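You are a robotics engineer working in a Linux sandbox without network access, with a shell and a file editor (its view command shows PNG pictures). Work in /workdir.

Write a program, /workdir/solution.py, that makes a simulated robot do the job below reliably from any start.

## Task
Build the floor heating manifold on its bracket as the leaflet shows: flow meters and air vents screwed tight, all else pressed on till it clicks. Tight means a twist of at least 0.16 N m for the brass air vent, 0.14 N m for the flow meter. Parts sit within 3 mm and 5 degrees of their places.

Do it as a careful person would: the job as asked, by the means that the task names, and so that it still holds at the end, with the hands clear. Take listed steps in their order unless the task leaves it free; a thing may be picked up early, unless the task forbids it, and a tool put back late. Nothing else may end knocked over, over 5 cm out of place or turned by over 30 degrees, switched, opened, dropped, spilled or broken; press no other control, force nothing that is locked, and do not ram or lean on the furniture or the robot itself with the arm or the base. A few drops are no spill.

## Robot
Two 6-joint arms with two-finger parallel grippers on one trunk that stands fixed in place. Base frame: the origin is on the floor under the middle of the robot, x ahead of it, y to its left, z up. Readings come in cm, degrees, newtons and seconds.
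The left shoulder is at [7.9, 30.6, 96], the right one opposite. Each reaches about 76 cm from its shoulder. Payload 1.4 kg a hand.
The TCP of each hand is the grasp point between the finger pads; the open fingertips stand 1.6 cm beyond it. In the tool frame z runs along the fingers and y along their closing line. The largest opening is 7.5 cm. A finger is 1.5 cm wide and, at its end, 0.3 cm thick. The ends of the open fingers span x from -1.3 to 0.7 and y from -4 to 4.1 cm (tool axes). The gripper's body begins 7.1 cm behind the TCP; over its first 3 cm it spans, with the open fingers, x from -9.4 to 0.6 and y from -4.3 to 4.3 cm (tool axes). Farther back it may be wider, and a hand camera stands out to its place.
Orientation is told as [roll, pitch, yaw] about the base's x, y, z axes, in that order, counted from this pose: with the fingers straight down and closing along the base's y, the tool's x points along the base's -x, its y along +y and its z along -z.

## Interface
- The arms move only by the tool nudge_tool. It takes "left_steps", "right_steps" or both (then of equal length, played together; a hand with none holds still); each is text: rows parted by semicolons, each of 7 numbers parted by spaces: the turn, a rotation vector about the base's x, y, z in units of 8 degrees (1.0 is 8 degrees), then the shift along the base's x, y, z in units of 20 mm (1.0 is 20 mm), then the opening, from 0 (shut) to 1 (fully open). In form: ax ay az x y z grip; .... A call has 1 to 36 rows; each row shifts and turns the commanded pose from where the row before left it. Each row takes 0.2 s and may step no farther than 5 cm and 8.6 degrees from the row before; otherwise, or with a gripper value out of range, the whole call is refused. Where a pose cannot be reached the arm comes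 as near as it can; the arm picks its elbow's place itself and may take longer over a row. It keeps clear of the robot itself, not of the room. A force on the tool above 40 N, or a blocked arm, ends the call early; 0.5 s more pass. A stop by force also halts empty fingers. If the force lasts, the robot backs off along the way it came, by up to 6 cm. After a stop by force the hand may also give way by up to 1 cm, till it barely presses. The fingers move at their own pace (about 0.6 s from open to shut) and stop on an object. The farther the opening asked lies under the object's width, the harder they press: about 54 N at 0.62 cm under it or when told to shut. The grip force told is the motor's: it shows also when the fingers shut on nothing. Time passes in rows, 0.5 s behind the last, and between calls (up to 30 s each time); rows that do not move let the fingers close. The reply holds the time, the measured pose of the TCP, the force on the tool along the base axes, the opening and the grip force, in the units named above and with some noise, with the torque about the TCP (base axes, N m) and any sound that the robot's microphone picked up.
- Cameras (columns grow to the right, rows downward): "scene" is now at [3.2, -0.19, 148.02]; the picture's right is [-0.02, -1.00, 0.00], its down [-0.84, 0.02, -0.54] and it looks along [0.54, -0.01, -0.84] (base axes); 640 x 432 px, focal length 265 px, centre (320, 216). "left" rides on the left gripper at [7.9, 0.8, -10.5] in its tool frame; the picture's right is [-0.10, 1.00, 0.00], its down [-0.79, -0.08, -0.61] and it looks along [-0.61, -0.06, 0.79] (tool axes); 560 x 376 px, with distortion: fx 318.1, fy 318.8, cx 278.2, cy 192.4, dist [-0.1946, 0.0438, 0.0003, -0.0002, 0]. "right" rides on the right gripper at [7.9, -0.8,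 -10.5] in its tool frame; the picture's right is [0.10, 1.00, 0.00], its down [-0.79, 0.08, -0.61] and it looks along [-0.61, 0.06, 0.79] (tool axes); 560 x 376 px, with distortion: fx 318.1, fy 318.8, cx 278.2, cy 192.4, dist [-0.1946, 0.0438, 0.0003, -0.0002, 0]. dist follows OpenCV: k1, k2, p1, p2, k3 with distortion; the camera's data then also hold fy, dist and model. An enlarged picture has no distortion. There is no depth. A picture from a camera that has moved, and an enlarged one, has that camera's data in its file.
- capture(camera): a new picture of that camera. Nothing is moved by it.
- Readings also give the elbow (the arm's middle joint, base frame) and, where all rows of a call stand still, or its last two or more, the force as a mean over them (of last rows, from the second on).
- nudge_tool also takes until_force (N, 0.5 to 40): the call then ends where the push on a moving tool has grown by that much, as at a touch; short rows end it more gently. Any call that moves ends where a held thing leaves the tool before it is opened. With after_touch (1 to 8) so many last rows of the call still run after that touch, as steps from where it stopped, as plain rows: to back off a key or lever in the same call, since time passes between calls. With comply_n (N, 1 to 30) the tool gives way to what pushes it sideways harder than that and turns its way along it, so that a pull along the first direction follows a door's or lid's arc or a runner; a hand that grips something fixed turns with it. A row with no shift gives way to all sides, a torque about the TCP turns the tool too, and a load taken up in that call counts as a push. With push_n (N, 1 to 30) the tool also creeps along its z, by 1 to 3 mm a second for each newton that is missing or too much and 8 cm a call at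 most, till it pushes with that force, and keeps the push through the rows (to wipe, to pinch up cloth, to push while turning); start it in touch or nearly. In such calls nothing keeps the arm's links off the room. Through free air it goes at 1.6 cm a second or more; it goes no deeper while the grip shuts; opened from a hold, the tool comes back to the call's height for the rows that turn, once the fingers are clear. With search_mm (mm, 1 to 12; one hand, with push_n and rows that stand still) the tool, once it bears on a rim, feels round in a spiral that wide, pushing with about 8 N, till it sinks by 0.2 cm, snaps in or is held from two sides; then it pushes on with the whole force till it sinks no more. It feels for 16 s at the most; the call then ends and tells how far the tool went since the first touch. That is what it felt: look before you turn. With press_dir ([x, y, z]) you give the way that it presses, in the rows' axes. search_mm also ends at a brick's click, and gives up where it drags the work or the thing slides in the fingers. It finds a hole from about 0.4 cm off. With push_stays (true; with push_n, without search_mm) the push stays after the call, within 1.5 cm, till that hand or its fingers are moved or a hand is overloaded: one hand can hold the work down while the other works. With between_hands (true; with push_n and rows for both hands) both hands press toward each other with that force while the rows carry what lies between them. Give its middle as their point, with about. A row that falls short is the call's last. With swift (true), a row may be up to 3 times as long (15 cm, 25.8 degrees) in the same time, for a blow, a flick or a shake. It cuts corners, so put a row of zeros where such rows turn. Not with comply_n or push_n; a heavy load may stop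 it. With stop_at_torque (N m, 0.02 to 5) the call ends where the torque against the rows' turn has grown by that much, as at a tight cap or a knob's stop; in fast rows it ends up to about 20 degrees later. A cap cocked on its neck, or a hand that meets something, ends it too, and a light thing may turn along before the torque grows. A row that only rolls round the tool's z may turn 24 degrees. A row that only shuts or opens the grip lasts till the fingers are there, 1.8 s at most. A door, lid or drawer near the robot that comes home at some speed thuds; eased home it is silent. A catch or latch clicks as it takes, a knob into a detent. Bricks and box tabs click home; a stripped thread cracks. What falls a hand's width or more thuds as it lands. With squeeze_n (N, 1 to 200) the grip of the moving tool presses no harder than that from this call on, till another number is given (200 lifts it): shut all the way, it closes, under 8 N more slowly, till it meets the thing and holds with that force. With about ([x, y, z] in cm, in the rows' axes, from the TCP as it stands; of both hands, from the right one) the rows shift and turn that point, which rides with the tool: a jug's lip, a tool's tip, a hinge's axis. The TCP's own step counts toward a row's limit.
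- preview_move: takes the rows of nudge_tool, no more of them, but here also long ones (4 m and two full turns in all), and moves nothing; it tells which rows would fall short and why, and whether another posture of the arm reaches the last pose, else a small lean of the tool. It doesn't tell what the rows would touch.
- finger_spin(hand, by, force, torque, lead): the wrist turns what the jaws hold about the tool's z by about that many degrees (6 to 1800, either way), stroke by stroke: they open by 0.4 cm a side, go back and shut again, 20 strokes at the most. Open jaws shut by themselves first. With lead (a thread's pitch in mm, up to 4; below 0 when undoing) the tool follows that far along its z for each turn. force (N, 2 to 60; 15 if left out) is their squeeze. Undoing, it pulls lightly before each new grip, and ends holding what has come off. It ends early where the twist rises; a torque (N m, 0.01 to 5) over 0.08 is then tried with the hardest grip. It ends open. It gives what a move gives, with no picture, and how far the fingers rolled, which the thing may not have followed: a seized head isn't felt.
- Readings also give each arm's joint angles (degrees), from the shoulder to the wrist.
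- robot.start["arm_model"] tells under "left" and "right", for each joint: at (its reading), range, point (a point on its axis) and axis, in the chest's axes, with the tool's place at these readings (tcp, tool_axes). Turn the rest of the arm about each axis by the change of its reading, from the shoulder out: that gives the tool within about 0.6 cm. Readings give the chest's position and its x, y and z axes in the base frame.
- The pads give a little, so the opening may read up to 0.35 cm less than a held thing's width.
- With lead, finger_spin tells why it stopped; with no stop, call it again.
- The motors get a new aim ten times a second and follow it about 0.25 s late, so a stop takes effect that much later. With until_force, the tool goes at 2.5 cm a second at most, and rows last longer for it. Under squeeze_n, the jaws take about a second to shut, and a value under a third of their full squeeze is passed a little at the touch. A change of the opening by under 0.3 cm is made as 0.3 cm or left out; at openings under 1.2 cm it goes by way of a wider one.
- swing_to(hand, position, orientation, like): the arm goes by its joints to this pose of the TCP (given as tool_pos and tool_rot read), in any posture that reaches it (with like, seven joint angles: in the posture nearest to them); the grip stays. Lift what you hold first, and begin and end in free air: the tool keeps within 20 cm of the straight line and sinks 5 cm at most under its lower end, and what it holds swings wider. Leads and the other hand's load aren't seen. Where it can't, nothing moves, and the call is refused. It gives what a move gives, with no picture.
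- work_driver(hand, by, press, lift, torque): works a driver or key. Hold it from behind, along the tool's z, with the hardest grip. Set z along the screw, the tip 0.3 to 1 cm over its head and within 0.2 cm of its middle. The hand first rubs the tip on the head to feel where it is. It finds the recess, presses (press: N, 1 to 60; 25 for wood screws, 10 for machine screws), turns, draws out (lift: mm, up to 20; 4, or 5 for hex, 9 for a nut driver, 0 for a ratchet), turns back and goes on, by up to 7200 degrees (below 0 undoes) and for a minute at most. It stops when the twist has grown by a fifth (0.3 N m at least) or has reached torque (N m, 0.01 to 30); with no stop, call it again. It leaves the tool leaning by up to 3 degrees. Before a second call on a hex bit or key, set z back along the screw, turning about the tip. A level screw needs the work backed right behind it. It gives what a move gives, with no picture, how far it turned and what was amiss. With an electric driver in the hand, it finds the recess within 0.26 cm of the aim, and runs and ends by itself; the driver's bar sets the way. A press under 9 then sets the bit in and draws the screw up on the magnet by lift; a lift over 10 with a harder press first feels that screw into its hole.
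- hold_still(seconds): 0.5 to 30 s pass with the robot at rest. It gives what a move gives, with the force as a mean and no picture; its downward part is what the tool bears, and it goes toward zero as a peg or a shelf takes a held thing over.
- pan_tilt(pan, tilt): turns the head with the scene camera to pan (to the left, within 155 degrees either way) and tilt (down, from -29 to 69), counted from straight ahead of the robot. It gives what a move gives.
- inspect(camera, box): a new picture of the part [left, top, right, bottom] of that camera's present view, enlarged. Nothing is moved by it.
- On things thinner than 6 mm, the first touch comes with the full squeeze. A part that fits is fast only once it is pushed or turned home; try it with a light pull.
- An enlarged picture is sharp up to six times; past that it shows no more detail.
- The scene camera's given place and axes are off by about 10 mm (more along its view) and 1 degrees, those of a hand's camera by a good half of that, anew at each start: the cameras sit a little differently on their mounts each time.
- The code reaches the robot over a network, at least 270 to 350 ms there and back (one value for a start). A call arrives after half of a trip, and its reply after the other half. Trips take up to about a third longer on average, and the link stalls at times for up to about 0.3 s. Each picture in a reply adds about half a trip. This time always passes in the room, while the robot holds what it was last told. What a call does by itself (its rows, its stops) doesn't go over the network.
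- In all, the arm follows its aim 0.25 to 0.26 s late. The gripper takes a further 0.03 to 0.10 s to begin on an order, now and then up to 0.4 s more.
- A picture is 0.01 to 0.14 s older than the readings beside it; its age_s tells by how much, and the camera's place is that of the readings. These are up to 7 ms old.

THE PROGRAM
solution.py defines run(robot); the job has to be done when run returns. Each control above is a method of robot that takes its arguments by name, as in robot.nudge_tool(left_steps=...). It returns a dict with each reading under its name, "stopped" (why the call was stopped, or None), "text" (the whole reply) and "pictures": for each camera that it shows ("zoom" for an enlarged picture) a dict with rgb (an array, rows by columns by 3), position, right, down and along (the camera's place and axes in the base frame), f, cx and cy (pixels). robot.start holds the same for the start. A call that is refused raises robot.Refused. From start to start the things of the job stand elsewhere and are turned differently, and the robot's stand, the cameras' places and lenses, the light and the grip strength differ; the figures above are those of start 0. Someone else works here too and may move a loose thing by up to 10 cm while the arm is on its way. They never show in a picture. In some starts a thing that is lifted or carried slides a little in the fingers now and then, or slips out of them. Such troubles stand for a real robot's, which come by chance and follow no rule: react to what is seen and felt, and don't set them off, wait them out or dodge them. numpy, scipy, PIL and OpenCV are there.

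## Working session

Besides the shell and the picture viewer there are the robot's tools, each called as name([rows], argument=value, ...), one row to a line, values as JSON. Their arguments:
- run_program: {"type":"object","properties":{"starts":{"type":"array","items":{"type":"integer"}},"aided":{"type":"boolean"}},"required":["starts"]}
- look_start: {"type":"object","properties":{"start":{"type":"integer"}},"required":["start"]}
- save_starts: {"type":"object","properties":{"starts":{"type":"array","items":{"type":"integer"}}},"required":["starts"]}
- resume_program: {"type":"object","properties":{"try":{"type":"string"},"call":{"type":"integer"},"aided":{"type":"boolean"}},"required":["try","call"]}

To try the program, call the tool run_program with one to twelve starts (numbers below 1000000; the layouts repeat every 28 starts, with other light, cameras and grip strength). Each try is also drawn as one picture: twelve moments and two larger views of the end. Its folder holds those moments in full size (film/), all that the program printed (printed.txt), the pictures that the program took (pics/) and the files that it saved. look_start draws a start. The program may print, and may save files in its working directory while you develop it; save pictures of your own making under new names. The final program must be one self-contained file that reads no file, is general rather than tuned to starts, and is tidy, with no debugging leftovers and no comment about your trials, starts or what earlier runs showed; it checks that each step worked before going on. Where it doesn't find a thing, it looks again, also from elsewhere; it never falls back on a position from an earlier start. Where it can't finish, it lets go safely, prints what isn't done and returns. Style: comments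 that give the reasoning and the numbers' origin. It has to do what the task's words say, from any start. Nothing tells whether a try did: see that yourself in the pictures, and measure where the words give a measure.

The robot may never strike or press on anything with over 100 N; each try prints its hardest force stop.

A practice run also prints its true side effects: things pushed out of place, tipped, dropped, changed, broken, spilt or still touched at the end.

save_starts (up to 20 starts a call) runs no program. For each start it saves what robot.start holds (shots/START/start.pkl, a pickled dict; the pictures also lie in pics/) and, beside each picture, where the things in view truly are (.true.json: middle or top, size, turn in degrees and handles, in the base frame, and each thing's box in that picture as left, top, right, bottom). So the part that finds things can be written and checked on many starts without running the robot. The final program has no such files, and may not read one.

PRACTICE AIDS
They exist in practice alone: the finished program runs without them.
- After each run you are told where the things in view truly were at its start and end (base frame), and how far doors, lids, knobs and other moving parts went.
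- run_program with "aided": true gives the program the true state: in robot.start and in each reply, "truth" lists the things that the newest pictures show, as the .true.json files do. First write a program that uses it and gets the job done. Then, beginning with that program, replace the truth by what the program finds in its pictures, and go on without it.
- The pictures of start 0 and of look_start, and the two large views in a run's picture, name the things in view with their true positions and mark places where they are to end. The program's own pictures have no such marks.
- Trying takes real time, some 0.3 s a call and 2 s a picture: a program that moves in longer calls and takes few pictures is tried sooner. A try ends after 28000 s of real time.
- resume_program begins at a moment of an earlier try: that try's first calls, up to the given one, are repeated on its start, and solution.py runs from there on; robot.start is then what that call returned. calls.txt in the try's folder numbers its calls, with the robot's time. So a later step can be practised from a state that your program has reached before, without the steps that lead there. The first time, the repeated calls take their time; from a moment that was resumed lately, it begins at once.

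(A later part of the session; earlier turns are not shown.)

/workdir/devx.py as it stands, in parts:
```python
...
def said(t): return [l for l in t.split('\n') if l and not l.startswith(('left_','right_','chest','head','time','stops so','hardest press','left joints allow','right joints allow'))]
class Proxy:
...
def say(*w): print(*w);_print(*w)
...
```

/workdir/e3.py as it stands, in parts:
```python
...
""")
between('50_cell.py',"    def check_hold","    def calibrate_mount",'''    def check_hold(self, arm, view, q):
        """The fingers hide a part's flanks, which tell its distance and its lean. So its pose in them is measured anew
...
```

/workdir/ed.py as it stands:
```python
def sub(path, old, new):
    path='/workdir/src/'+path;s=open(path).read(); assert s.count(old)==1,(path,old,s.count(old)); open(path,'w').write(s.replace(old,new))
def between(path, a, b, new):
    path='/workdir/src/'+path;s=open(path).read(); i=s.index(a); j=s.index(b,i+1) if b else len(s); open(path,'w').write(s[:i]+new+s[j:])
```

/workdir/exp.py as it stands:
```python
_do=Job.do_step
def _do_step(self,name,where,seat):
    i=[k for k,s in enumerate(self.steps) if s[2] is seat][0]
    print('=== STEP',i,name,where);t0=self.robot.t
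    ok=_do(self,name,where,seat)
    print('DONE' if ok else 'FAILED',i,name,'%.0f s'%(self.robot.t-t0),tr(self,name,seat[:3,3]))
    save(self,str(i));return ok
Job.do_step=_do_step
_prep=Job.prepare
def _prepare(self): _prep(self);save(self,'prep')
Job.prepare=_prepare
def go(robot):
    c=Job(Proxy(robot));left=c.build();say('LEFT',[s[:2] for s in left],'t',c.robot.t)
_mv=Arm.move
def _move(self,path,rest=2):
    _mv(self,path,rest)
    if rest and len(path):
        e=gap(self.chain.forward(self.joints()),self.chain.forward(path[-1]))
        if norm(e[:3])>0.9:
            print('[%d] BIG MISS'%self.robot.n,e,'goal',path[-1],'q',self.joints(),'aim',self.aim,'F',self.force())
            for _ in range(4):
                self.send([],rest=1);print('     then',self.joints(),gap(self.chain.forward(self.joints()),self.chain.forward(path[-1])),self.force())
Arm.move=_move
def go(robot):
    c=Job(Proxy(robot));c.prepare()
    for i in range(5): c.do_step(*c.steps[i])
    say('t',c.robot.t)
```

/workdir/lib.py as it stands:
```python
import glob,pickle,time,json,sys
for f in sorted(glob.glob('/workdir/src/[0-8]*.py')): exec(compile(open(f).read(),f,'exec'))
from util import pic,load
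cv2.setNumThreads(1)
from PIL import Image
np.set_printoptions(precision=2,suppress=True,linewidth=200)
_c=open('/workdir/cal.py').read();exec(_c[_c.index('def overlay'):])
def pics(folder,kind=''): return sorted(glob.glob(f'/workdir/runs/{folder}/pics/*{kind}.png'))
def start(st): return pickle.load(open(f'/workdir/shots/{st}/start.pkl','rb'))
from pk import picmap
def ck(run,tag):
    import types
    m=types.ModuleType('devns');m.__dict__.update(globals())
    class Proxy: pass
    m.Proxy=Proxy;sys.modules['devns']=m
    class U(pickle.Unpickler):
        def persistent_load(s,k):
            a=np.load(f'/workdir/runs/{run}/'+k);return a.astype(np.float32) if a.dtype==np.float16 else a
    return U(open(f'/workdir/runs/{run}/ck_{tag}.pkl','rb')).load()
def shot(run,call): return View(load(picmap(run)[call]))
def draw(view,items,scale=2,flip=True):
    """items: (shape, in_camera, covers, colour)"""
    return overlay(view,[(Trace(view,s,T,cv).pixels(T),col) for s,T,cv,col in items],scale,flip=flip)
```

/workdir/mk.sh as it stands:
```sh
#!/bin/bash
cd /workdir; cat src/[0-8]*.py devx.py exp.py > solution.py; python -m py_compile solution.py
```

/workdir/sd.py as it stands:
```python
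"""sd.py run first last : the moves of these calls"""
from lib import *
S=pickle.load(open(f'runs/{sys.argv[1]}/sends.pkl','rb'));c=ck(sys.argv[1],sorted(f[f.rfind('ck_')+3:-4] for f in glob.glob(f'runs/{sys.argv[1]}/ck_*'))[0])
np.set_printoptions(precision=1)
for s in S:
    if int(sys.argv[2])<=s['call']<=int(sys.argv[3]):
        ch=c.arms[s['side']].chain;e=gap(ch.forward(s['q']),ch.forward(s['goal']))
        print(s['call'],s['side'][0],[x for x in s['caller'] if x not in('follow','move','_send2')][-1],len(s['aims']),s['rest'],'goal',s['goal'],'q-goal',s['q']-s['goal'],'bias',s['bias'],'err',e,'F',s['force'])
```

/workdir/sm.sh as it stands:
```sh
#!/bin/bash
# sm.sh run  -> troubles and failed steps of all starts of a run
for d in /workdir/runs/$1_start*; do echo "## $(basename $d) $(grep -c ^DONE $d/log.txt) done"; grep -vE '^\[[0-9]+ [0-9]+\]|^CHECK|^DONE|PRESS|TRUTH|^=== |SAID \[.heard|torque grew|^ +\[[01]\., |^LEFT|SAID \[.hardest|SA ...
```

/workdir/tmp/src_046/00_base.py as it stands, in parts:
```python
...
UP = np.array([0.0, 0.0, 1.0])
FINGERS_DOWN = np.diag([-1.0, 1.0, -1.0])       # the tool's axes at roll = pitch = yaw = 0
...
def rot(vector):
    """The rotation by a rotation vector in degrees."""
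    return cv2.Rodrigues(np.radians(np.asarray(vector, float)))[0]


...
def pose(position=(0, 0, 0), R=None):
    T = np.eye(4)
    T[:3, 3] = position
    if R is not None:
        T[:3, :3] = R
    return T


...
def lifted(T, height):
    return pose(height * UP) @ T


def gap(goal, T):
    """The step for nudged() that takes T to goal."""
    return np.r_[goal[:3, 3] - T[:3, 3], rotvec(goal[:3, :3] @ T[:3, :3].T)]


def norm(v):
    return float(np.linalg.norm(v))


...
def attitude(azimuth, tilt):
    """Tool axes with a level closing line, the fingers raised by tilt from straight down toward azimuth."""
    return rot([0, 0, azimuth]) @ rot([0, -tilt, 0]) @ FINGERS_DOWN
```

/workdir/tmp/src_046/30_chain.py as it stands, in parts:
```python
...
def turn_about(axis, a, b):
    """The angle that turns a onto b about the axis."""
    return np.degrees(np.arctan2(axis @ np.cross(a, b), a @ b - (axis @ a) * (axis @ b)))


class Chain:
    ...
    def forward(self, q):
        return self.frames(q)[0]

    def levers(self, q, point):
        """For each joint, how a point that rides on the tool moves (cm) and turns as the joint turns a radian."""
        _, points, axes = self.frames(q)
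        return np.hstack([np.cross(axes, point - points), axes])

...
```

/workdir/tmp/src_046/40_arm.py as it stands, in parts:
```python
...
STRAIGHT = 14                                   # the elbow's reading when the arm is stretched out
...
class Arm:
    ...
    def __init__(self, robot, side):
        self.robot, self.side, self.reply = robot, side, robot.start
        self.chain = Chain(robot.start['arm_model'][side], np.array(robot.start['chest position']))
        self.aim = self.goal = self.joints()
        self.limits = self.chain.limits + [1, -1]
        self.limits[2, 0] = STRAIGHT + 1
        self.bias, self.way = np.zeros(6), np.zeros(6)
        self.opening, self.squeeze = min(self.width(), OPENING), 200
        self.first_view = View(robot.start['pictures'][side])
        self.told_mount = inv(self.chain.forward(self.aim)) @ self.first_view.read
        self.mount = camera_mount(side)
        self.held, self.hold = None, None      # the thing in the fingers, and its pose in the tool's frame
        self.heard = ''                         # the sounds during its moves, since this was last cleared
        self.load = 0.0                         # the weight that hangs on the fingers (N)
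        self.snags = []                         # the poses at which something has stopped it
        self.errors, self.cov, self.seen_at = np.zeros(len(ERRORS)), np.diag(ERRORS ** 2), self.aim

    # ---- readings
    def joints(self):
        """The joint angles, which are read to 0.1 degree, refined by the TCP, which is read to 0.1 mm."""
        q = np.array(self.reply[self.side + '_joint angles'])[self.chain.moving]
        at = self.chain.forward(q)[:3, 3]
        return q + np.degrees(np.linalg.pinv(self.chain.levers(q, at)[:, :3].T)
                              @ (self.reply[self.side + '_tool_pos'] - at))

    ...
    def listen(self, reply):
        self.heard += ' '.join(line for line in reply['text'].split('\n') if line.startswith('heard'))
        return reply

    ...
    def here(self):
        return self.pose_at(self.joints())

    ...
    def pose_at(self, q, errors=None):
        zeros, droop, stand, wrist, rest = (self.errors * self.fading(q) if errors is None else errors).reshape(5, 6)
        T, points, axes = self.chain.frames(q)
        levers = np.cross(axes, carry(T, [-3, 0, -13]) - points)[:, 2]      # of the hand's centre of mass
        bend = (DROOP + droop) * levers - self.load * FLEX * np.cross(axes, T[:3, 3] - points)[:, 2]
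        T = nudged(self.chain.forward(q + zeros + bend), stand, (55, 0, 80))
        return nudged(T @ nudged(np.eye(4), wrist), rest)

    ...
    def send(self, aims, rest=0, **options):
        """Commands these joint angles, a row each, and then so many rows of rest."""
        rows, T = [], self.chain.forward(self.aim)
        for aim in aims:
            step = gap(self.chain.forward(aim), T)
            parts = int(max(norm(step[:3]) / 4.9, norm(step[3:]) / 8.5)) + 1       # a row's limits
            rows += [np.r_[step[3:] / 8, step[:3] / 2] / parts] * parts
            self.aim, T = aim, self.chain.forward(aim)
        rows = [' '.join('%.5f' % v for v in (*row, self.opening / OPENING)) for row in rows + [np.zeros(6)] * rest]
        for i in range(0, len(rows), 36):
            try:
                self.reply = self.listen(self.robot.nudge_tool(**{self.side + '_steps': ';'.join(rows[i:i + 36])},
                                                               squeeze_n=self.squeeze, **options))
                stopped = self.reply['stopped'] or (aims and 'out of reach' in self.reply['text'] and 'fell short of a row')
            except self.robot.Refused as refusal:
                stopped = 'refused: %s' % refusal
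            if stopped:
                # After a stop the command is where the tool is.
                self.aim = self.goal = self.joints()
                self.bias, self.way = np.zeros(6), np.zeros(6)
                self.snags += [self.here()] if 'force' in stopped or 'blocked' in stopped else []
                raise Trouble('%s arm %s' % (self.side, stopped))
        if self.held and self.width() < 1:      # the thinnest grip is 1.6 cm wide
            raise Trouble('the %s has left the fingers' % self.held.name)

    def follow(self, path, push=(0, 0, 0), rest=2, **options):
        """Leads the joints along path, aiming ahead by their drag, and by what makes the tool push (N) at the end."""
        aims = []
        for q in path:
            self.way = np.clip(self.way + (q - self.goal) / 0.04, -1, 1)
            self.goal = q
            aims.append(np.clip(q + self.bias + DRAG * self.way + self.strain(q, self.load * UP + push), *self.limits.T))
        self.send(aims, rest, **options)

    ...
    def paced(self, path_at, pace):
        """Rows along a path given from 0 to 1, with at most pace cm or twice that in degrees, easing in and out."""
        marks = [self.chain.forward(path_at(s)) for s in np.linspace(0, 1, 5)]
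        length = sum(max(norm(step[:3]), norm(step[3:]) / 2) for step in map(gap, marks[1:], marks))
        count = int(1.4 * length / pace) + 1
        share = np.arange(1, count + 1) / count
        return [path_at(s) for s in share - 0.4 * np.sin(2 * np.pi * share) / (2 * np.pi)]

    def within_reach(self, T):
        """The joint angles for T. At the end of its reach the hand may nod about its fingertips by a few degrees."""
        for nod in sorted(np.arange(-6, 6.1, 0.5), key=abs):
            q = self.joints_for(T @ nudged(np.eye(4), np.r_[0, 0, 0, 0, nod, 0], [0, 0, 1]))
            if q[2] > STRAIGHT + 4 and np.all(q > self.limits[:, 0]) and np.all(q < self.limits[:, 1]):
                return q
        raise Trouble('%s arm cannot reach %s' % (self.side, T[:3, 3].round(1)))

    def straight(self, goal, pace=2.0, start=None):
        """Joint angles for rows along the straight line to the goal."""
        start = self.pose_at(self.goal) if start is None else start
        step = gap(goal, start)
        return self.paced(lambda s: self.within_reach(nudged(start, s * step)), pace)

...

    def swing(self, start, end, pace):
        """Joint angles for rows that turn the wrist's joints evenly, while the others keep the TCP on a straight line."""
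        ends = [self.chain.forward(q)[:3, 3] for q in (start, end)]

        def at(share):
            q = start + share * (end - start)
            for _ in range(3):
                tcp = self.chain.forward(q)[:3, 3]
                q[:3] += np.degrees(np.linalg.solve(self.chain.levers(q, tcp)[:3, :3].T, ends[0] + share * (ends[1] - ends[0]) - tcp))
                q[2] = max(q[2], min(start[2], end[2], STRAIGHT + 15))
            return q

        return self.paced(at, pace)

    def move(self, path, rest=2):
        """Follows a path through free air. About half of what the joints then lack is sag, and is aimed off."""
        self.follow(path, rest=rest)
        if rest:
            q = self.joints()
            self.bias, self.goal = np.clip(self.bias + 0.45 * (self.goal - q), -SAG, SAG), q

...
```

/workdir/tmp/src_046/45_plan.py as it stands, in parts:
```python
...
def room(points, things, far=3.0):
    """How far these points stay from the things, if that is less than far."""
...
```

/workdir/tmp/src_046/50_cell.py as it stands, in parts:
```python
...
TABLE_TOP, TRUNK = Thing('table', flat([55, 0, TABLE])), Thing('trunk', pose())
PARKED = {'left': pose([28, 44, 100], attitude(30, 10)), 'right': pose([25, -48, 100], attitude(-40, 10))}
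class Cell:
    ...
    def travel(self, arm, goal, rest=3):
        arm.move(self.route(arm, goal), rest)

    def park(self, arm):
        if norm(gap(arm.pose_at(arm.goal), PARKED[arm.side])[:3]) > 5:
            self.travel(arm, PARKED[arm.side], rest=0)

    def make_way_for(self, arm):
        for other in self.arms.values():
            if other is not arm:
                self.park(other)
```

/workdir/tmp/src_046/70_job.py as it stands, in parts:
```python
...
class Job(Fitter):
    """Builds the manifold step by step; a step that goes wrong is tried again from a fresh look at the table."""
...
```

```bash
cd /workdir; ./sm.sh 049 260 | sed 's/  */ /g; s/\[ /[/g' | head -70
```

```text
## 049_start63 5 done
 [340] SAID ['stopped in row 9 (right hand): the force on the tool passed its limit at 43 N (the readings are from after the stop)']
flow meter, right socket: right arm stopped in row 9 (right hand): the force on the tool passed its limit at 43 N (the readings are from after the stop)
t 933.8
## 049_start65 5 done
[81] BIG MISS [-0.7 0.19 -0.62 0.75 1.52 -0.16] goal [24.99 42.62 70.69 15.63 71.4 -20.24] q [25.11 42.29 71.63 16.73 71.39 -20.3 ] aim [25.02 42.01 71.36 16.96 71. -20.82] F [1.21 -0.52 -0.54]
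 then [25.11 42.28 71.62 16.73 71.39 -20.4 ] [-0.69 0.19 -0.6 0.79 1.43 -0.23] [-0.58 -0.26 -0.86]
 then [25.11 42.28 71.57 16.76 71.39 -20.39] [-0.68 0.19 -0.58 0.78 1.43 -0.22] [-0.48 0.14 -0.9 ]
 then [25.09 42.3 71.54 16.73 71.4 -20.4 ] [-0.65 0.2 -0.57 0.77 1.38 -0.2 ] [0.16 0.01 -0.73]
 then [25.1 42.3 71.53 16.73 71.4 -20.4 ] [-0.65 0.19 -0.56 0.76 1.37 -0.21] [-0.03 0.24 -0.49]
t 861.8
## 049_start67 5 done
t 832.6
## 049_start68 5 done
red bar, rear rail: left arm stopped in row 4 (left hand): the held thing left the tool
[197] BIG MISS [0.55 0.08 0.8 -1.13 -2.99 3.12] goal [34.2 63.04 45.81 30.46 136.9 36.58] q [34.31 63.99 43.39 31. 139.6 39.5 ] aim [34.28 63.39 45.66 31.06 137.45 37.13] F [-1.45 1.53 0.51]
 then [34.31 63.99 43.39 31. 139.6 39.5 ] [0.55 0.08 0.8 -1.13 -2.99 3.12] [-2.93 2.22 -0.15]
 then [34.31 64. 43.39 31. 139.6 39.5 ] [0.55 0.08 0.79 -1.13 -2.98 3.12] [-1.88 2.05 -0.16]
 then [34.31 64. 43.39 31. 139.6 39.5 ] [0.55 0.08 0.79 -1.13 -2.98 3.12] [-2.61 1.83 0.46]
 then [34.32 64.01 43.39 30.98 139.59 39.5 ] [0.55 0.07 0.78 -1.14 -2.98 3.11] [-1.8 1.86 0.38]
[382] BIG MISS [0.54 0.13 0.91 0.53 -1.79 -0.35] goal [11.15 65.61 37.28 45.04 34.76 -56.41] q [11.17 64.81 37.59 43.08 34.81 -55.7 ] aim [10.99 63.74 40.49 40.97 36.98 -52.73] F [2.51 0.17 -0.15]
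 then [11.12 64.98 37.24 43.86 34.79 -55.69] [0.41 0.05 0.84 0.44 -1.21 -0.4 ] [-4.38 -0.22 -0.1 ]
 then [11.13 64.95 37.24 43.88 34.88 -55.68] [0.41 0.05 0.84 0.37 -1.21 -0.43] [-3.91 -0.68 0.05]
 then [11.13 64.96 37.23 43.86 34.89 -55.69] [0.42 0.05 0.84 0.37 -1.24 -0.43] [-3.82 -0.27 0.03]
 then [11.13 64.97 37.23 43.86 34.89 -55.69] [0.42 0.05 0.83 0.36 -1.23 -0.43] [-3.41 -0.15 0. ]
t 899.1
```

```bash
cd /workdir; python sd.py 049_start68 186 204 | sed 's/  */ /g; s/\[ /[/g' | grep -v " hand "; echo;  python sd.py 049_start68 368 392 | sed 's/  */ /g; s/\[ /[/g' | grep -v " hand "; echo; python sd.py 049_start63 324 341 | sed 's/  */ /g; s/\[ /[/g'
```

```text
187 l turn 13 2 goal [17.4 53. 67.1 9.3 57.6 -21.5] q-goal [0. 0. 0. 0. 0. 0.] bias [0. 0. 0. 0. 0. 0.] err [0. 0. 0. 0. 0. 0.] F [1. -0.1 3.3]
189 l _move 10 0 goal [34.2 63. 45.8 30.5 136.9 36.6] q-goal [-0.3 3.8 -7.9 4.4 0.1 1.3] bias [0. 0. 0. 0. 0. 0.] err [0.8 -0.2 0.1 -0.8 -0.2 1. ] F [-1.3 1.6 0.9]
190 l _move 1 2 goal [34.2 63. 45.8 30.5 136.9 36.6] q-goal [-0.3 4. -8.6 6.9 1. 3. ] bias [0. 0. 0. 0. 0. 0.] err [0.4 0.2 -0. -0.4 0.4 2.4] F [-0.4 0.2 0.7]
191 l _move 3 2 goal [34.2 63. 45.8 30.5 136.9 36.6] q-goal [-0.1 1.4 -2.4 2.7 0.6 1.8] bias [0.1 -1.8 3.9 -3.1 -0.4 -1.4] err [-0.1 0.2 -0.3 -0.1 0.4 1.4] F [2.5 -1.8 -0.4]
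192 l _move 2 2 goal [34.2 63. 45.8 30.5 136.9 36.6] q-goal [-0.1 1.5 -3. 2.3 0.5 1.2] bias [0.1 -2. 4. -4.3 -0.7 -2.2] err [0.2 0. 0. -0.2 -0. 1. ] F [1.2 -1.1 -0.5]
194 l turn 13 2 goal [32.7 55.3 62.2 14.6 128.1 26.8] q-goal [0. 0. 0. 0. 0. 0.] bias [0. 0. 0. 0. 0. 0.] err [0. 0. 0. 0. 0. 0.] F [-2.5 1.4 -4. ]
196 l _move 2 0 goal [34.2 63. 45.8 30.5 136.9 36.6] q-goal [0.1 0.8 -2.4 -0.1 2.3 2.3] bias [0. 0. 0. 0. 0. 0.] err [0.7 -0.1 1. -1.4 -3.2 2.6] F [-0.6 0.4 0. ]
197 l _move 1 2 goal [34.2 63. 45.8 30.5 136.9 36.6] q-goal [0.1 0.9 -2.4 0.5 2.7 2.9] bias [0. 0. 0. 0. 0. 0.] err [0.6 0.1 0.8 -1.1 -3. 3.1] F [-1.4 1.5 0.5]
198 l _move 0 1 goal [34.3 64. 43.4 31. 139.6 39.5] q-goal [0. 0. 0. 0. 0. 0.] bias [-0.1 -0.4 1.1 -0.2 -1.2 -1.3] err [0. 0. 0. 0. 0. 0.] F [-2.9 2.2 -0.1]
199 l _move 0 1 goal [34.3 64. 43.4 31. 139.6 39.5] q-goal [-0. 0. 0. -0. -0. 0.] bias [-0.1 -0.4 1.1 -0.2 -1.2 -1.3] err [0. -0. -0. 0. 0. -0.] F [-1.9 2. -0.2]
200 l _move 0 1 goal [34.3 64. 43.4 31. 139.6 39.5] q-goal [-0. 0. 0. -0. -0. 0.] bias [-0.1 -0.4 1.1 -0.2 -1.2 -1.3] err [0. -0. -0. 0. 0. -0.] F [-2.6 1.8 0.5]
201 l _move 0 1 goal [34.3 64. 43.4 31. 139.6 39.5] q-goal [0. 0. -0. -0. -0. 0.] bias [-0.1 -0.4 1.1 -0.2 -1.2 -1.3] err [-0. -0. -0. -0. 0. -0.] F [-1.8 1.9 0.4]
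202 l _move 4 2 goal [34.2 63. 45.8 30.5 136.9 36.6] q-goal [-0.1 0.7 -1.7 0.5 1.5 1.3] bias [-0.1 -0.4 1.1 -0.2 -1.2 -1.3] err [0.4 0.2 0.5 -0.4 -1.5 1.7] F [2.8 -2.4 0. ]
203 l _move 3 2 goal [34.2 63. 45.8 30.5 136.9 36.6] q-goal [0.1 -0.1 0.3 -0.2 0.8 1.1] bias [-0. -0.7 1.9 -0.5 -1.9 -1.9] err [-0. 0.1 0. -0.4 -0.7 1. ] F [3.6 -2.6 -0.7]

368 r turn 15 2 goal [33.7 56.3 56.1 27.3 140.7 45.1] q-goal [0.2 -2.7 6.7 -7.9 0.3 -3.2] bias [-0.1 -1.4 2.7 -3.1 1.3 3. ] err [-0.1 -0. 0.1 -0.5 -2.1 1.5] F [1.3 -2.7 -3.3]
370 r _move 14 0 goal [11.2 65.6 37.3 45. 34.8 -56.4] q-goal [0. -0.6 0.8 -4.7 0.2 2.3] bias [-0.1 -1.4 2.7 -3.1 1.3 3. ] err [1.1 0.3 0.9 1.1 -2.5 -1.1] F [-1.7 -0.3 -0.7]
371 r _move 1 2 goal [11.2 65.6 37.3 45. 34.8 -56.4] q-goal [0. -0.2 0.2 -0. 0.1 -0.1] bias [-0.1 -1.4 2.7 -3.1 1.3 3. ] err [-0. -0. 0.1 -0.1 -0.1 0. ] F [-3.8 -0.4 -0.1]
373 r turn 15 2 goal [33.7 56.3 56.1 27.3 140.7 45.1] q-goal [0.2 -2.7 6.6 -8. 0.5 -3.2] bias [-0.1 -1.3 2.6 -3.1 1.3 3. ] err [-0. -0. 0.1 -0.5 -2.3 1.4] F [2.2 -2.7 -2.4]
375 r _move 14 0 goal [11.2 65.6 37.3 45. 34.8 -56.4] q-goal [0. -0.5 0.6 -4.7 0.2 2.5] bias [-0.1 -1.3 2.6 -3.1 1.3 3. ] err [1.1 0.3 0.8 1.1 -2.3 -1.3] F [-2. -0.5 0. ]
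376 r _move 1 2 goal [11.2 65.6 37.3 45. 34.8 -56.4] q-goal [-0. 0.1 -0.1 0.2 -0.1 -0.1] bias [-0.1 -1.3 2.6 -3.1 1.3 3. ] err [-0. -0. -0.1 0. 0.1 0. ] F [-4. -0.2 -0.3]
378 r turn 15 2 goal [33.7 56.3 56.1 27.3 140.7 45.1] q-goal [0.2 -2.6 6.6 -7.8 0.6 -2.5] bias [-0. -1.3 2.7 -3.1 1.3 3.1] err [-0.1 -0. 0.1 -0.2 -2.4 0.9] F [2. -2. -2.7]
380 r _move 14 0 goal [11.2 65.6 37.3 45. 34.8 -56.4] q-goal [0.1 -0.9 1. -6.3 -1.4 2.6] bias [-0. -1.3 2.7 -3.1 1.3 3.1] err [1.2 0.7 1.6 2.7 -3.6 -0.3] F [-1.7 0.4 0.6]
381 r _move 1 2 goal [11.2 65.6 37.3 45. 34.8 -56.4] q-goal [0.1 0.4 -0.9 0.8 -0.9 -0.1] bias [-0. -1.3 2.7 -3.1 1.3 3.1] err [-0.2 0.2 0.2 0.7 0.3 0.6] F [-3.5 -0.5 -0.2]
382 r _move 1 2 goal [11.2 65.6 37.3 45. 34.8 -56.4] q-goal [0. -0.8 0.3 -2. 0.1 0.7] bias [-0.1 -1.5 3.1 -3.5 1.7 3.1] err [0.5 0.1 0.9 0.5 -1.8 -0.3] F [2.5 0.2 -0.1]
383 r _move 0 1 goal [11.2 64.8 37.6 43.1 34.8 -55.7] q-goal [-0.1 0.2 -0.4 0.8 -0. 0. ] bias [-0.1 -1.2 2.9 -2.6 1.6 2.8] err [-0.1 -0.1 -0.1 -0.1 0.6 -0.1] F [-4.4 -0.2 -0.1]
384 r _move 0 1 goal [11.2 64.8 37.6 43.1 34.8 -55.7] q-goal [-0. 0.1 -0.4 0.8 0.1 0. ] bias [-0.1 -1.2 2.9 -2.6 1.6 2.8] err [-0.1 -0.1 -0.1 -0.2 0.6 -0.1] F [-3.9 -0.7 0.1]
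385 r _move 0 1 goal [11.2 64.8 37.6 43.1 34.8 -55.7] q-goal [-0. 0.1 -0.4 0.8 0.1 0. ] bias [-0.1 -1.2 2.9 -2.6 1.6 2.8] err [-0.1 -0.1 -0.1 -0.2 0.6 -0.1] F [-3.8 -0.3 0. ]
386 r _move 0 1 goal [11.2 64.8 37.6 43.1 34.8 -55.7] q-goal [-0. 0.2 -0.4 0.8 0.1 0. ] bias [-0.1 -1.2 2.9 -2.6 1.6 2.8] err [-0.1 -0.1 -0.1 -0.2 0.6 -0.1] F [-3.4 -0.1 0. ]
387 r _move 2 2 goal [11.2 65.6 37.3 45. 34.8 -56.4] q-goal [-0. 0.2 0.1 0.5 0.2 -0.4] bias [-0.1 -1.2 2.9 -2.6 1.6 2.8] err [-0.1 -0.1 -0.4 -0.3 0.4 0.1] F [0.9 0.4 -0.5]
388 r _move 1 2 goal [11.2 65.6 37.3 45. 34.8 -56.4] q-goal [0. 0.4 -0.5 0.6 0. -0.2] bias [-0.1 -1.2 2.9 -2.8 1.6 3. ] err [-0.1 -0. -0.1 -0.2 0.3 0.1] F [2. 0.2 -0.7]
390 r turn 15 2 goal [33.7 56.3 56.1 27.3 140.7 45.1] q-goal [0.1 -2.8 7.1 -7.8 -0.1 -2.4] bias [-0.1 -1.4 3.1 -3.1 1.6 3.1] err [-0.2 -0. -0.1 0.2 -1.9 1.3] F [2.3 -1.1 0.2]
392 r _move 14 0 goal [11.2 65.6 37.3 45. 34.8 -56.4] q-goal [-0.1 -0.3 0.8 -4.5 0.2 2.4] bias [-0.1 -1.4 3.1 -3.1 1.6 3.1] err [1. 0.1 0.5 1. -1.8 -1.3] F [-2.2 -0.2 -0.5]

325 r lower 3 2 goal [24.3 55.7 43.9 47.4 123.6 45.9] q-goal [0.4 -2.8 5.9 -5.3 0.7 -0.8] bias [0.5 0.2 -0.9 0.3 2.5 2.5] err [-0. 0.2 0.1 -0.1 -2. 0.6] F [6.1 2.8 -2. ]
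326 r hand 0 1 goal [24.3 55.7 43.9 47.4 123.6 45.9] q-goal [0.5 -3.3 6.5 -6.2 1.8 -0.8] bias [0.5 0.2 -0.9 0.3 2.5 2.5] err [0.1 0.1 0.5 -0.6 -3.1 0. ] F [4.2 1.9 -0.6]
327 r _move 2 0 goal [24.3 56. 41.6 49.5 123.6 45.9] q-goal [0.5 -3.7 7.8 -7. 1.8 -0.8] bias [0.5 0.2 -0.9 0.3 2.5 2.5] err [0. 0. 0.3 -0.7 -3. 0. ] F [-1.1 -0.8 0. ]
328 r _move 4 3 goal [27.8 50. 43.5 55.9 125.3 49.7] q-goal [0.5 -3.6 6.4 -5.6 1.9 -1.3] bias [0.5 0.2 -0.9 0.3 2.5 2.5] err [-0. -0. 0.7 -0.9 -2.8 0.4] F [-0.1 -0.2 -0.9]
329 r _move 11 3 goal [13.4 24.6 115.5 -27.3 77.3 -4.1] q-goal [-0.4 1.8 -2.6 1.2 -1.1 0.7] bias [0.2 1.8 -3.8 2.8 1.7 3.1] err [0.8 0.2 -0.1 0.9 0.7 0.4] F [-0.4 0.1 1.1]
331 r _move 5 2 goal [14.7 35.2 102.5 -25.1 78.5 -3.6] q-goal [0. 1. -1.9 1.2 -0.5 0.2] bias [0.4 1. -2.6 2.3 2.2 2.7] err [0.4 0.3 -0. 0.2 0.4 0.4] F [-2.5 -0.8 0.1]
333 r _move 8 2 goal [4.1 64.5 39.8 49.6 26.2 -62.8] q-goal [0.1 4.8 -9.6 7. -0.7 -3.7] bias [0.4 0.6 -1.8 1.8 2.4 2.7] err [0.3 0.2 0. 0. -1.2 1.8] F [0.6 0.7 2.2]
335 r _move 3 2 goal [4.2 65.3 39.6 49. 26. -62.4] q-goal [-0. 3. -6.4 7.1 0.7 -1.4] bias [0.3 -1.6 2.6 -1.3 2.7 4.3] err [-0.4 -0.2 -0.2 -1. 2.3 0.3] F [3.6 -0.2 -0.3]
336 r _move 3 2 goal [4.2 65.3 39.6 49. 26. -62.4] q-goal [-0. 1.7 -3.3 3. 0.6 -1. ] bias [0.3 -2. 4. -4.5 2.4 4.5] err [0. -0.1 -0.3 -0.7 0.5 0.1] F [3.1 -0.4 -0.6]
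337 r _move 1 2 goal [4.2 65.3 39.6 49. 26. -62.4] q-goal [0.1 1.4 -2.7 2.4 0.6 -0.7] bias [0.3 -2. 4. -4.5 2.2 4.5] err [0. 0. -0.3 -0.7 0.5 0.1] F [4.3 -0.5 -0.6]
338 r _move 1 2 goal [4.2 65.3 39.6 49. 26. -62.4] q-goal [0. 1.4 -3. 2.4 0.3 -0.8] bias [0.3 -2. 4. -4.5 1.9 4.5] err [0.1 -0. -0. -0.4 0. 0.2] F [-1.5 0.2 -0.8]
339 r hand 0 1 goal [4.2 66.7 36.6 51.3 26.3 -63.2] q-goal [0. -0.4 1.1 -0.9 -0.2 0.1] bias [0.3 -2. 4. -4.5 1.8 4.5] err [-0.1 0. -0.1 0.2 -0.1 0. ] F [0.1 0.1 -0.1]
340 r turn 15 2 goal [12.8 36.9 105.1 -32.4 71.3 -7. ] q-goal [0. 0. 0. 0. 0. 0.] bias [0. 0. 0. 0. 0. 0.] err [0. 0. 0. 0. 0. 0.] F [3.2 2.3 -2.6]
341 r hand 0 1 goal [12.8 36.9 105.1 -32.4 71.3 -7. ] q-goal [-0.1 0.3 -0.9 1. -1.1 -0.6] bias [0. 0. 0. 0. 0. 0.] err [0.1 0.1 0.1 -0.2 0.1 1.1] F [-2.9 -0.5 0.5]
```

```bash
cd /workdir; cat > tmp/exp_sw.py <<'E'
def rpy(T): return Rotation.from_matrix(T[:3,:3]@FINGERS_DOWN.T).as_euler('xyz',degrees=True)
def go(robot):
    c=Job(Proxy(robot));a=c.arms['right'];rb=c.robot
    def st(tag): say(tag,'t %.1f'%a.reply['time'],'q-aim',a.joints()-a.aim,'err',gap(a.chain.forward(a.joints()),a.chain.forward(a.aim)))
    for T in (pose([50,-10,90],attitude(20,50)),pose([60,-8,90],attitude(75,60)),pose([28,-28.5,95],attitude(0,10))):
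        c.travel(a,T);st('there');say('  rot',a.reply['right_tool_rot'],rpy(a.chain.forward(a.joints())))
        a.reply=rb.nudge_tool(right_steps='0.2 0.2 0.3 -0.3 0.2 0.3 1;0 0 0 0 0 0 1');st('lost')
        for k in range(2):
            P=a.chain.forward(a.aim);like=np.zeros(7);like[a.chain.moving]=a.aim
            try: a.reply=rb.swing_to(hand='right',position=list(P[:3,3]),orientation=list(rpy(P)),like=list(like));st('swung');say('  ',said(a.reply['text']))
            except rb.Refused as e: say('refused',e)
            a.send([],rest=2);st('rest')
        a.move(a.straight(lifted(T,2)));st('up')
    say(rb.preview_move(right_steps='0 0 0 0 0 1 1')['text'])
    say(rb.preview_move(right_steps='0 0 0 -5 0 -3 1')['text'])
E
cat tmp/exp_sw.py > exp.py; ./mk.sh
```

```text
(no output)
```

run_program(starts=[63], aided=true)

```text
start 63: the program ran to its end; ended at 36 s after 23 calls; force stops 0; side effects: none; picture: runs/050_start63/film.png
truly, at the start (base frame, cm): red flow bar middle [48.5, 21.2, 78.3], turned 4.0 degrees; blue return bar middle [49.0, 13.2, 78.3], turned 4.0 degrees; flow meter middle [66.2, -32.8, 78.6], turned -105.0 degrees; flow meter middle [64.6, -38.6, 78.6], turned -105.0 degrees; red locking collar middle [46.2, 1.0, 74.9], turned -59.0 degrees; red locking collar middle [45.6, -7.5, 74.9], turned -102.0 degrees; red locking collar middle [39.5, -3.9, 74.9], turned -86.0 degrees; brass air vent middle [60.4, -31.3, 78.3], turned -105.0 degrees; brass air vent middle [57.3, -42.9, 78.3], turned -105.0 degrees; white valve head middle [43.1, -20.9, 76.7], turned -116.0 degrees; white valve head middle [41.1, -33.7, 76.7], turned -73.0 degrees; white valve head middle [42.4, -40.9, 76.7], turned -87.0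 degrees; red thermometer middle [54.1, -29.7, 75.8], turned -105.0 degrees; blue thermometer middle [51.0, -41.3, 75.8], turned -105.0 degrees; drilled parts block middle [58.6, -37.1, 75.1], turned -105.0 degrees; bar rest middle [49.5, 17.3, 75.3], turned -86.0 degrees
truly, at the end (base frame, cm): red flow bar middle [48.5, 21.2, 78.3], turned 4.0 degrees; blue return bar middle [49.0, 13.2, 78.3], turned 4.0 degrees; flow meter middle [66.2, -32.8, 78.6], turned -105.0 degrees; flow meter middle [64.6, -38.6, 78.6], turned -105.0 degrees; flow meter middle [63.1, -44.4, 78.6], turned -105.0 degrees; red locking collar middle [46.2, 1.0, 74.9], turned -59.0 degrees; red locking collar middle [45.6, -7.5, 74.9], turned -102.0 degrees; red locking collar middle [39.5, -3.9, 74.9], turned -86.0 degrees; brass air vent middle [60.4, -31.3, 78.3], turned -105.0 degrees; white valve head middle [43.1, -20.9, 76.7], turned -116.0 degrees; white valve head middle [41.1, -33.7, 76.7], turned -73.0 degrees; white valve head middle [42.4, -40.9, 76.7], turned -87.0 degrees; red thermometer middle [54.1, -29.7, 75.8], turned -105.0 degrees; bar rest middle [49.5, 17.3, 75.3], turned -86.0 degrees; drilled parts block middle [58.6, -37.1, 75.1], turned -105.0 degrees
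ere t 3.8 q-aim [-0.09 -0.32  0.45  0.19 -0.71 -0.55] err [-0.28 -0.04 -0.1  -0.14  0.34  0.8 ]
  rot [0.3, -50.9, 19.9] [  0.29 -50.83  19.88]
lost t 5.1 q-aim [-0.48 -1.02  0.12  1.37 -3.01 -0.54] err [-0.54  0.22  0.35  1.12  1.09  2.2 ]
swung t 6.1 q-aim [-0.13 -0.19 -0.08  1.27 -1.13 -0.44] err [-0.39  0.02 -0.15 -0.1   1.09  1.02]
   []
rest t 7.4 q-aim [-0.08 -0.12 -0.07  0.97 -0.61 -0.14] err [-0.28 -0.02 -0.13 -0.1   0.84  0.49]
swung t 8.4 q-aim [-0.08 -0.12 -0.07  0.97 -0.61 -0.14] err [-0.28 -0.02 -0.13 -0.1   0.84  0.49]
   []
rest t 9.7 q-aim [-0.07 -0.11 -0.09  0.96 -0.61 -0.14] err [-0.27 -0.01 -0.12 -0.08  0.82  0.49]
up t 11.3 q-aim [ 0.1   0.23  0.24 -0.78 -0.38 -0.19] err [ 0.04  0.22 -0.14  0.21 -0.23  0.51]
there t 15.1 q-aim [-0.14 -0.18  0.07 -0.22  0.56  0.27] err [ 0.18 -0.23  0.09 -0.31 -0.18 -0.62]
  rot [-1.3, -60.2, 76.1] [ -1.16 -60.13  75.94]
lost t 16.4 q-aim [-0.18  0.72 -2.87  4.   -2.31 -1.34] err [-0.41  0.21  0.74  1.2   1.03  1.85]
swung t 17.6 q-aim [ 0.03  0.52 -0.51  1.61 -0.84 -0.44] err [-0.46  0.11 -0.33  0.25  1.35  0.75]
   []
rest t 18.8 q-aim [ 0.    0.44 -0.06  0.24 -0.54 -0.23] err [-0.16  0.08 -0.34  0.25  0.49  0.44]
swung t 19.9 q-aim [ 0.    0.42 -0.05  0.26 -0.55 -0.23] err [-0.17  0.08 -0.33  0.26  0.51  0.44]
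   []
rest t 21.1 q-aim [ 0.01  0.4  -0.03  0.24 -0.52 -0.24] err [-0.17  0.08 -0.33  0.24  0.49  0.44]
up t 22.8 q-aim [-0.1   0.34  0.36 -0.79 -0.8  -0.32] err [ 0.02  0.08 -0.29  0.56 -0.23  0.56]
there t 27.5 q-aim [-0.08  0.33 -0.27 -0.24 -0.56 -0.34] err [ 0.21  0.12 -0.    0.5  -0.14  0.34]
  rot [-0.4, -10.2, -0.2] [ -0.34 -10.16  -0.27]
lost t 28.8 q-aim [ 0.08  0.16 -1.15  2.23 -1.43 -1.44] err [-0.45  0.31  0.46  1.1   1.33  1.74]
swung t 29.9 q-aim [ 0.11  0.18 -0.2   0.76 -0.56 -0.64] err [-0.25  0.14  0.03  0.39  0.78  0.83]
   []
rest t 31.2 q-aim [ 0.03  0.14 -0.2   0.51 -0.37 -0.43] err [-0.14  0.08  0.04  0.27  0.48  0.52]
swung t 32.3 q-aim [ 0.02  0.16 -0.19  0.5  -0.36 -0.44] err [-0.14  0.07  0.03  0.25  0.5   0.51]
   []
rest t 33.6 q-aim [ 0.02  0.16 -0.19  0.5  -0.36 -0.44] err [-0.14  0.07  0.03  0.25  0.5   0.51]
up t 35.3 q-aim [-0.05  0.08 -0.06 -0.08  0.34  0.42] err [ 0.07 -0.08 -0.   -0.26 -0.09 -0.52]
every row is in reach
right hand would fall short: row 1 (row 1: the arm would meet the robot's body; short by 3.5 cm and 0.0 degrees; no clear posture reaches the last pose from here; it does with the tool turned by [-30.0, 0.0, -5.0] degrees about the base axes)
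```

```bash
cd /workdir; cat > e4.py <<'E'
from ed import *
A='src/40_arm.py'
sub(A,"""        self.snags = []                         # the poses at which something has stopped it
""","""        self.snags = []                         # the poses at which something has stopped it
        self.lost = False                       # since a stop, it is not known just where its command is
""")
sub(A,"""                # After a stop the command is where the tool is.
                self.aim = self.goal = self.joints()
                self.bias, self.way = np.zeros(6), np.zeros(6)
""","""                self.goal, self.lost = self.joints(), True
""")
sub(A,"""    def follow(self, path, push=(0, 0, 0), rest=2, **options):
        \"\"\"Leads the joints along path, aiming ahead by their drag, and by what makes the tool push (N) at the end.\"\"\"
        aims = []
""","""    def jump(self, q):
        \"\"\"Commands these joint angles outright, not as a step from the last command.\"\"\"
        T, like = self.chain.forward(q), np.zeros(len(self.reply[self.side + '_joint angles']))
        like[self.chain.moving] = q
        angles = Rotation.from_matrix(T[:3, :3] @ FINGERS_DOWN.T).as_euler('xyz', degrees=True)
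        with suppress(self.robot.Refused):
            self.reply = self.listen(self.robot.swing_to(
                hand=self.side, position=T[:3, 3].tolist(), orientation=angles.tolist(), like=like.tolist()))
            self.lost = bool(self.reply['stopped'])
        self.aim = self.goal = self.joints() if self.lost else q
        self.bias, self.way = np.zeros(6), np.zeros(6)

    def follow(self, path, push=(0, 0, 0), rest=2, **options):
        \"\"\"Leads the joints along path, aiming ahead by their drag, and by what makes the tool push (N) at the end.\"\"\"
        if self.lost:
            # A stop puts the command where the tool was, but that springs on by some degrees before it is read.
            self.jump(self.joints())
        aims = []
""")
between(A,"    def swing(self, start, end, pace):","        return self.paced(at, pace)",'''    def swing(self, start, end, pace):
        """Joint angles for rows that turn the wrist's joints evenly. The others lead the TCP on an even spiral round
        the shoulder, which keeps it as far from the robot's body as the ends are."""
        base = self.chain.points[0]
        first, last = (self.chain.forward(q)[:3, 3] - base for q in (start, end))
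        turn = turn_about(UP, first, last) * UP

        def at(share):
            q = start + share * (end - start)
            target = base + rot(share * turn) @ ((1 - share) * first + share * rot(-turn) @ last)
            for _ in range(3):
                tcp = self.chain.forward(q)[:3, 3]
                q[:3] += np.degrees(np.linalg.solve(self.chain.levers(q, tcp)[:3, :3].T, target - tcp))
                q[2] = max(q[2], min(start[2], end[2], STRAIGHT + 15))
            return q

''')
E
cat ed.py; PYTHONPATH=/workdir python e4.py; sed -n '/def send/,/def strain/p' src/40_arm.py; sed -n '/def swing/,$p' src/40_arm.py
```

```text
def sub(path, old, new):
    path='/workdir/src/'+path;s=open(path).read(); assert s.count(old)==1,(path,old,s.count(old)); open(path,'w').write(s.replace(old,new))
def between(path, a, b, new):
    path='/workdir/src/'+path;s=open(path).read(); i=s.index(a); j=s.index(b,i+1) if b else len(s); open(path,'w').write(s[:i]+new+s[j:])
    def send(self, aims, rest=0, **options):
        """Commands these joint angles, a row each, and then so many rows of rest."""
        rows, T = [], self.chain.forward(self.aim)
        for aim in aims:
            step = gap(self.chain.forward(aim), T)
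            parts = int(max(norm(step[:3]) / 4.9, norm(step[3:]) / 8.5)) + 1       # a row's limits
            rows += [np.r_[step[3:] / 8, step[:3] / 2] / parts] * parts
            self.aim, T = aim, self.chain.forward(aim)
        rows = [' '.join('%.5f' % v for v in (*row, self.opening / OPENING)) for row in rows + [np.zeros(6)] * rest]
        for i in range(0, len(rows), 36):
            try:
                self.reply = self.listen(self.robot.nudge_tool(**{self.side + '_steps': ';'.join(rows[i:i + 36])},
                                                               squeeze_n=self.squeeze, **options))
                stopped = self.reply['stopped'] or (aims and 'out of reach' in self.reply['text'] and 'fell short of a row')
            except self.robot.Refused as refusal:
                stopped = 'refused: %s' % refusal
            if stopped:
                # After a stop the command is where the tool is.
                self.aim = self.goal = self.joints()
                self.bias, self.way = np.zeros(6), np.zeros(6)
                self.snags += [self.here()] if 'force' in stopped or 'blocked' in stopped else []
                raise Trouble('%s arm %s' % (self.side, stopped))
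        if self.held and self.width() < 1:      # the thinnest grip is 1.6 cm wide
            raise Trouble('the %s has left the fingers' % self.held.name)

    def follow(self, path, push=(0, 0, 0), rest=2, **options):
        """Leads the joints along path, aiming ahead by their drag, and by what makes the tool push (N) at the end."""
        aims = []
        for q in path:
            self.way = np.clip(self.way + (q - self.goal) / 0.04, -1, 1)
            self.goal = q
            aims.append(np.clip(q + self.bias + DRAG * self.way + self.strain(q, self.load * UP + push), *self.limits.T))
        self.send(aims, rest, **options)

    def strain(self, q, force):
    def swing(self, start, end, pace):
        """Joint angles for rows that turn the wrist's joints evenly, while the others keep the TCP on a straight line."""
        ends = [self.chain.forward(q)[:3, 3] for q in (start, end)]

        def at(share):
            q = start + share * (end - start)
            for _ in range(3):
                tcp = self.chain.forward(q)[:3, 3]
                q[:3] += np.degrees(np.linalg.solve(self.chain.levers(q, tcp)[:3, :3].T, ends[0] + share * (ends[1] - ends[0]) - tcp))
                q[2] = max(q[2], min(start[2], end[2], STRAIGHT + 15))
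            return q

        return self.paced(at, pace)

    def move(self, path, rest=2):
        """Follows a path through free air. About half of what the joints then lack is sag, and is aimed off."""
        self.follow(path, rest=rest)
        if rest:
            q = self.joints()
            self.bias, self.goal = np.clip(self.bias + 0.45 * (self.goal - q), -SAG, SAG), q

    def hand(self, opening, squeeze=200):
        self.opening, self.squeeze = opening, squeeze
        self.send([], rest=1)Traceback (most recent call last):
  File "/workdir/e4.py", line 3, in <module>
    sub(A,"""        self.snags = []                         # the poses at which something has stopped it
    ~~~^^^^^^^^^^^^^^^^^^^^^^^^^^^^^^^^^^^^^^^^^^^^^^^^^^^^^^^^^^^^^^^^^^^^^^^^^^^^^^^^^^^^^^^^^^^^^^^^^^^
    ""","""        self.snags = []                         # the poses at which something has stopped it
    ^^^^^^^^^^^^^^^^^^^^^^^^^^^^^^^^^^^^^^^^^^^^^^^^^^^^^^^^^^^^^^^^^^^^^^^^^^^^^^^^^^^^^^^^^^^^^^^^^^^^
            self.lost = False                       # since a stop, it is not known just where its command is
            ^^^^^^^^^^^^^^^^^^^^^^^^^^^^^^^^^^^^^^^^^^^^^^^^^^^^^^^^^^^^^^^^^^^^^^^^^^^^^^^^^^^^^^^^^^^^^^^^^
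    """)
    ^^^^
  File "/workdir/ed.py", line 2, in sub
    path='/workdir/src/'+path;s=open(path).read(); assert s.count(old)==1,(path,old,s.count(old)); open(path,'w').write(s.replace(old,new))
                                ~~~~^^^^^^
FileNotFoundError: [Errno 2] No such file or directory: '/workdir/src/src/40_arm.py'
```

```bash
cd /workdir; sed -i "s#A='src/40_arm.py'#A='40_arm.py'#" e4.py; cat >> e4.py <<'E'
sub(A,"""                stopped = self.reply['stopped'] or (aims and 'out of reach' in self.reply['text'] and 'fell short of a row')
""","""                short = 'out of reach' in self.reply['text']
                stopped, self.lost = self.reply['stopped'] or (aims and short and 'fell short of a row'), self.lost or short
""")
sub('50_cell.py',"""        if norm(gap(arm.pose_at(arm.goal), PARKED[arm.side])[:3]) > 5:
            self.travel(arm, PARKED[arm.side], rest=0)
""","""        try:
            if norm(gap(arm.pose_at(arm.goal), PARKED[arm.side])[:3]) > 5:
                self.travel(arm, PARKED[arm.side], rest=0)
        except Trouble:
            # If its own body is in the way, the robot can find a way round; but that heeds nothing on the table.
            if arm.held or room(arm.here()[None, :3, 3], [TABLE_TOP] + self.things, 12) < 12:
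                raise
            arm.jump(arm.within_reach(PARKED[arm.side]))
""")
E
PYTHONPATH=/workdir python e4.py; sed -n '/def send/,/def strain/p' src/40_arm.py; sed -n '/def swing/,/def move/p' src/40_arm.py; cat t10.py
```

```text
    def send(self, aims, rest=0, **options):
        """Commands these joint angles, a row each, and then so many rows of rest."""
        rows, T = [], self.chain.forward(self.aim)
        for aim in aims:
            step = gap(self.chain.forward(aim), T)
            parts = int(max(norm(step[:3]) / 4.9, norm(step[3:]) / 8.5)) + 1       # a row's limits
            rows += [np.r_[step[3:] / 8, step[:3] / 2] / parts] * parts
            self.aim, T = aim, self.chain.forward(aim)
        rows = [' '.join('%.5f' % v for v in (*row, self.opening / OPENING)) for row in rows + [np.zeros(6)] * rest]
        for i in range(0, len(rows), 36):
            try:
                self.reply = self.listen(self.robot.nudge_tool(**{self.side + '_steps': ';'.join(rows[i:i + 36])},
                                                               squeeze_n=self.squeeze, **options))
                short = 'out of reach' in self.reply['text']
                stopped, self.lost = self.reply['stopped'] or (aims and short and 'fell short of a row'), self.lost or short
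            except self.robot.Refused as refusal:
                stopped = 'refused: %s' % refusal
            if stopped:
                self.goal, self.lost = self.joints(), True
                self.snags += [self.here()] if 'force' in stopped or 'blocked' in stopped else []
                raise Trouble('%s arm %s' % (self.side, stopped))
        if self.held and self.width() < 1:      # the thinnest grip is 1.6 cm wide
            raise Trouble('the %s has left the fingers' % self.held.name)

    def jump(self, q):
        """Commands these joint angles outright, not as a step from the last command."""
        T, like = self.chain.forward(q), np.zeros(len(self.reply[self.side + '_joint angles']))
        like[self.chain.moving] = q
        angles = Rotation.from_matrix(T[:3, :3] @ FINGERS_DOWN.T).as_euler('xyz', degrees=True)
        with suppress(self.robot.Refused):
            self.reply = self.listen(self.robot.swing_to(
                hand=self.side, position=T[:3, 3].tolist(), orientation=angles.tolist(), like=like.tolist()))
            self.lost = bool(self.reply['stopped'])
        self.aim = self.goal = self.joints() if self.lost else q
        self.bias, self.way = np.zeros(6), np.zeros(6)

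    def follow(self, path, push=(0, 0, 0), rest=2, **options):
        """Leads the joints along path, aiming ahead by their drag, and by what makes the tool push (N) at the end."""
        if self.lost:
            # A stop puts the command where the tool was, but that springs on by some degrees before it is read.
            self.jump(self.joints())
        aims = []
        for q in path:
            self.way = np.clip(self.way + (q - self.goal) / 0.04, -1, 1)
            self.goal = q
            aims.append(np.clip(q + self.bias + DRAG * self.way + self.strain(q, self.load * UP + push), *self.limits.T))
        self.send(aims, rest, **options)

    def strain(self, q, force):
    def swing(self, start, end, pace):
        """Joint angles for rows that turn the wrist's joints evenly. The others lead the TCP on an even spiral round
        the shoulder, which keeps it as far from the robot's body as the ends are."""
        base = self.chain.points[0]
        first, last = (self.chain.forward(q)[:3, 3] - base for q in (start, end))
        turn = turn_about(UP, first, last) * UP

        def at(share):
            q = start + share * (end - start)
            target = base + rot(share * turn) @ ((1 - share) * first + share * rot(-turn) @ last)
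            for _ in range(3):
                tcp = self.chain.forward(q)[:3, 3]
                q[:3] += np.degrees(np.linalg.solve(self.chain.levers(q, tcp)[:3, :3].T, target - tcp))
                q[2] = max(q[2], min(start[2], end[2], STRAIGHT + 15))
            return q

        return self.paced(at, pace)

    def move(self, path, rest=2):
from lib import *
import os
N={'flow meter':'flow meter','brass air vent':'air vent','red thermometer':'red thermometer','blue thermometer':'blue thermometer','white valve head':'valve head','red locking collar':'collar'}
def world(st):
    class RB: start=start(st)
    c=Job(RB);S=RB.start
    tr=json.load(open(f'shots/{st}/pics/000_scene.true.json'))['things']
    m,T=pickle.load(open(f'tmp/br{st}.pkl','rb'))[0]
    x=min((47.5,52.5),key=lambda v:abs(v-T[0,3]));y=min((-6.5,-1.5),key=lambda v:abs(v-T[1,3]))
    b=Thing('bracket',flat([x,y,74]));b.fixed=True
    c.things=[b]+[Thing(N[t['name']],flat(t['centre'][:2]+[74+KIT[N[t['name']]][1]]),True) for t in tr if t['name'] in N]
    c.things+=[Thing(t['name'].split()[0]+' bar',flat(t['centre'][:2]+[76.6],t['yaw']+90)@pose([0,-.75,0]),True) for t in tr if t['name'].endswith(' bar')]
    bars=c.named('blue bar')+c.named('red bar')
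    c.things.append(Thing('rest', flat([*(bars[0].pose + bars[1].pose)[:2, 3] / 2, TABLE], yaw_of(bars[0].pose))))
    v=[t for t in tr if 'vent' in t['name']]
    if len(v)==2:
        yaw=v[0]['yaw']+90;c.things.append(Thing('block',flat([*(np.array(v[0]['centre'])+v[1]['centre'])[:2]/2,74],yaw)@pose([-.25,0,0])))
    c.steps=steps(b.pose)
    spots=lattice(*map(np.arange,*REACH))+TABLE*UP
    bare=np.array([p[0]>33 and p[1]>-50 and p[1]<50 and room(p[None]+.3*UP,c.things)>1 for p in spots])
    c.bare,c.leeway=spots[bare],cKDTree(spots[~bare]).query(spots[bare])[0]
    return c,T
def job(st):
    c,T=world(st);out=['%d %s %s:'%(st,T[:2,3].round(),c.things[0].pose[:2,3])];t0=time.time()
    for name,where,seat in c.steps:
        p=c.plan(c.named(name),seat) if c.named(name) else None
        s=name[0]+name.split()[-1][0]
        if not c.named(name): s+='?'
        elif p: s+='%s%.0f/%d'%(p.arm.side[0].upper(),p.merit*100,p.tilt);c.things.remove(p.thing)
        else: s+='---';c.things.remove(c.named(name)[0])
        th=Thing(name,seat);th.fixed=True
        if name in THREADED:
            k=c.best_stroke(th,lifted(seat,.26),p.arm if p else None);s+='(%d|%s%d/%d)'%(p.set_azimuth-p.end_azimuth if p else 0,k.arm.side[0].upper(),k.first-k.last,k.tilt)
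        c.things.append(th);out.append(s)
    return ' '.join(out)+' %.0fs'%(time.time()-t0)
if __name__=='__main__':
    from multiprocessing import Pool
    with Pool(2) as p:
        for r in p.imap(job,map(int,sys.argv[1:])): print(r,flush=True)
```

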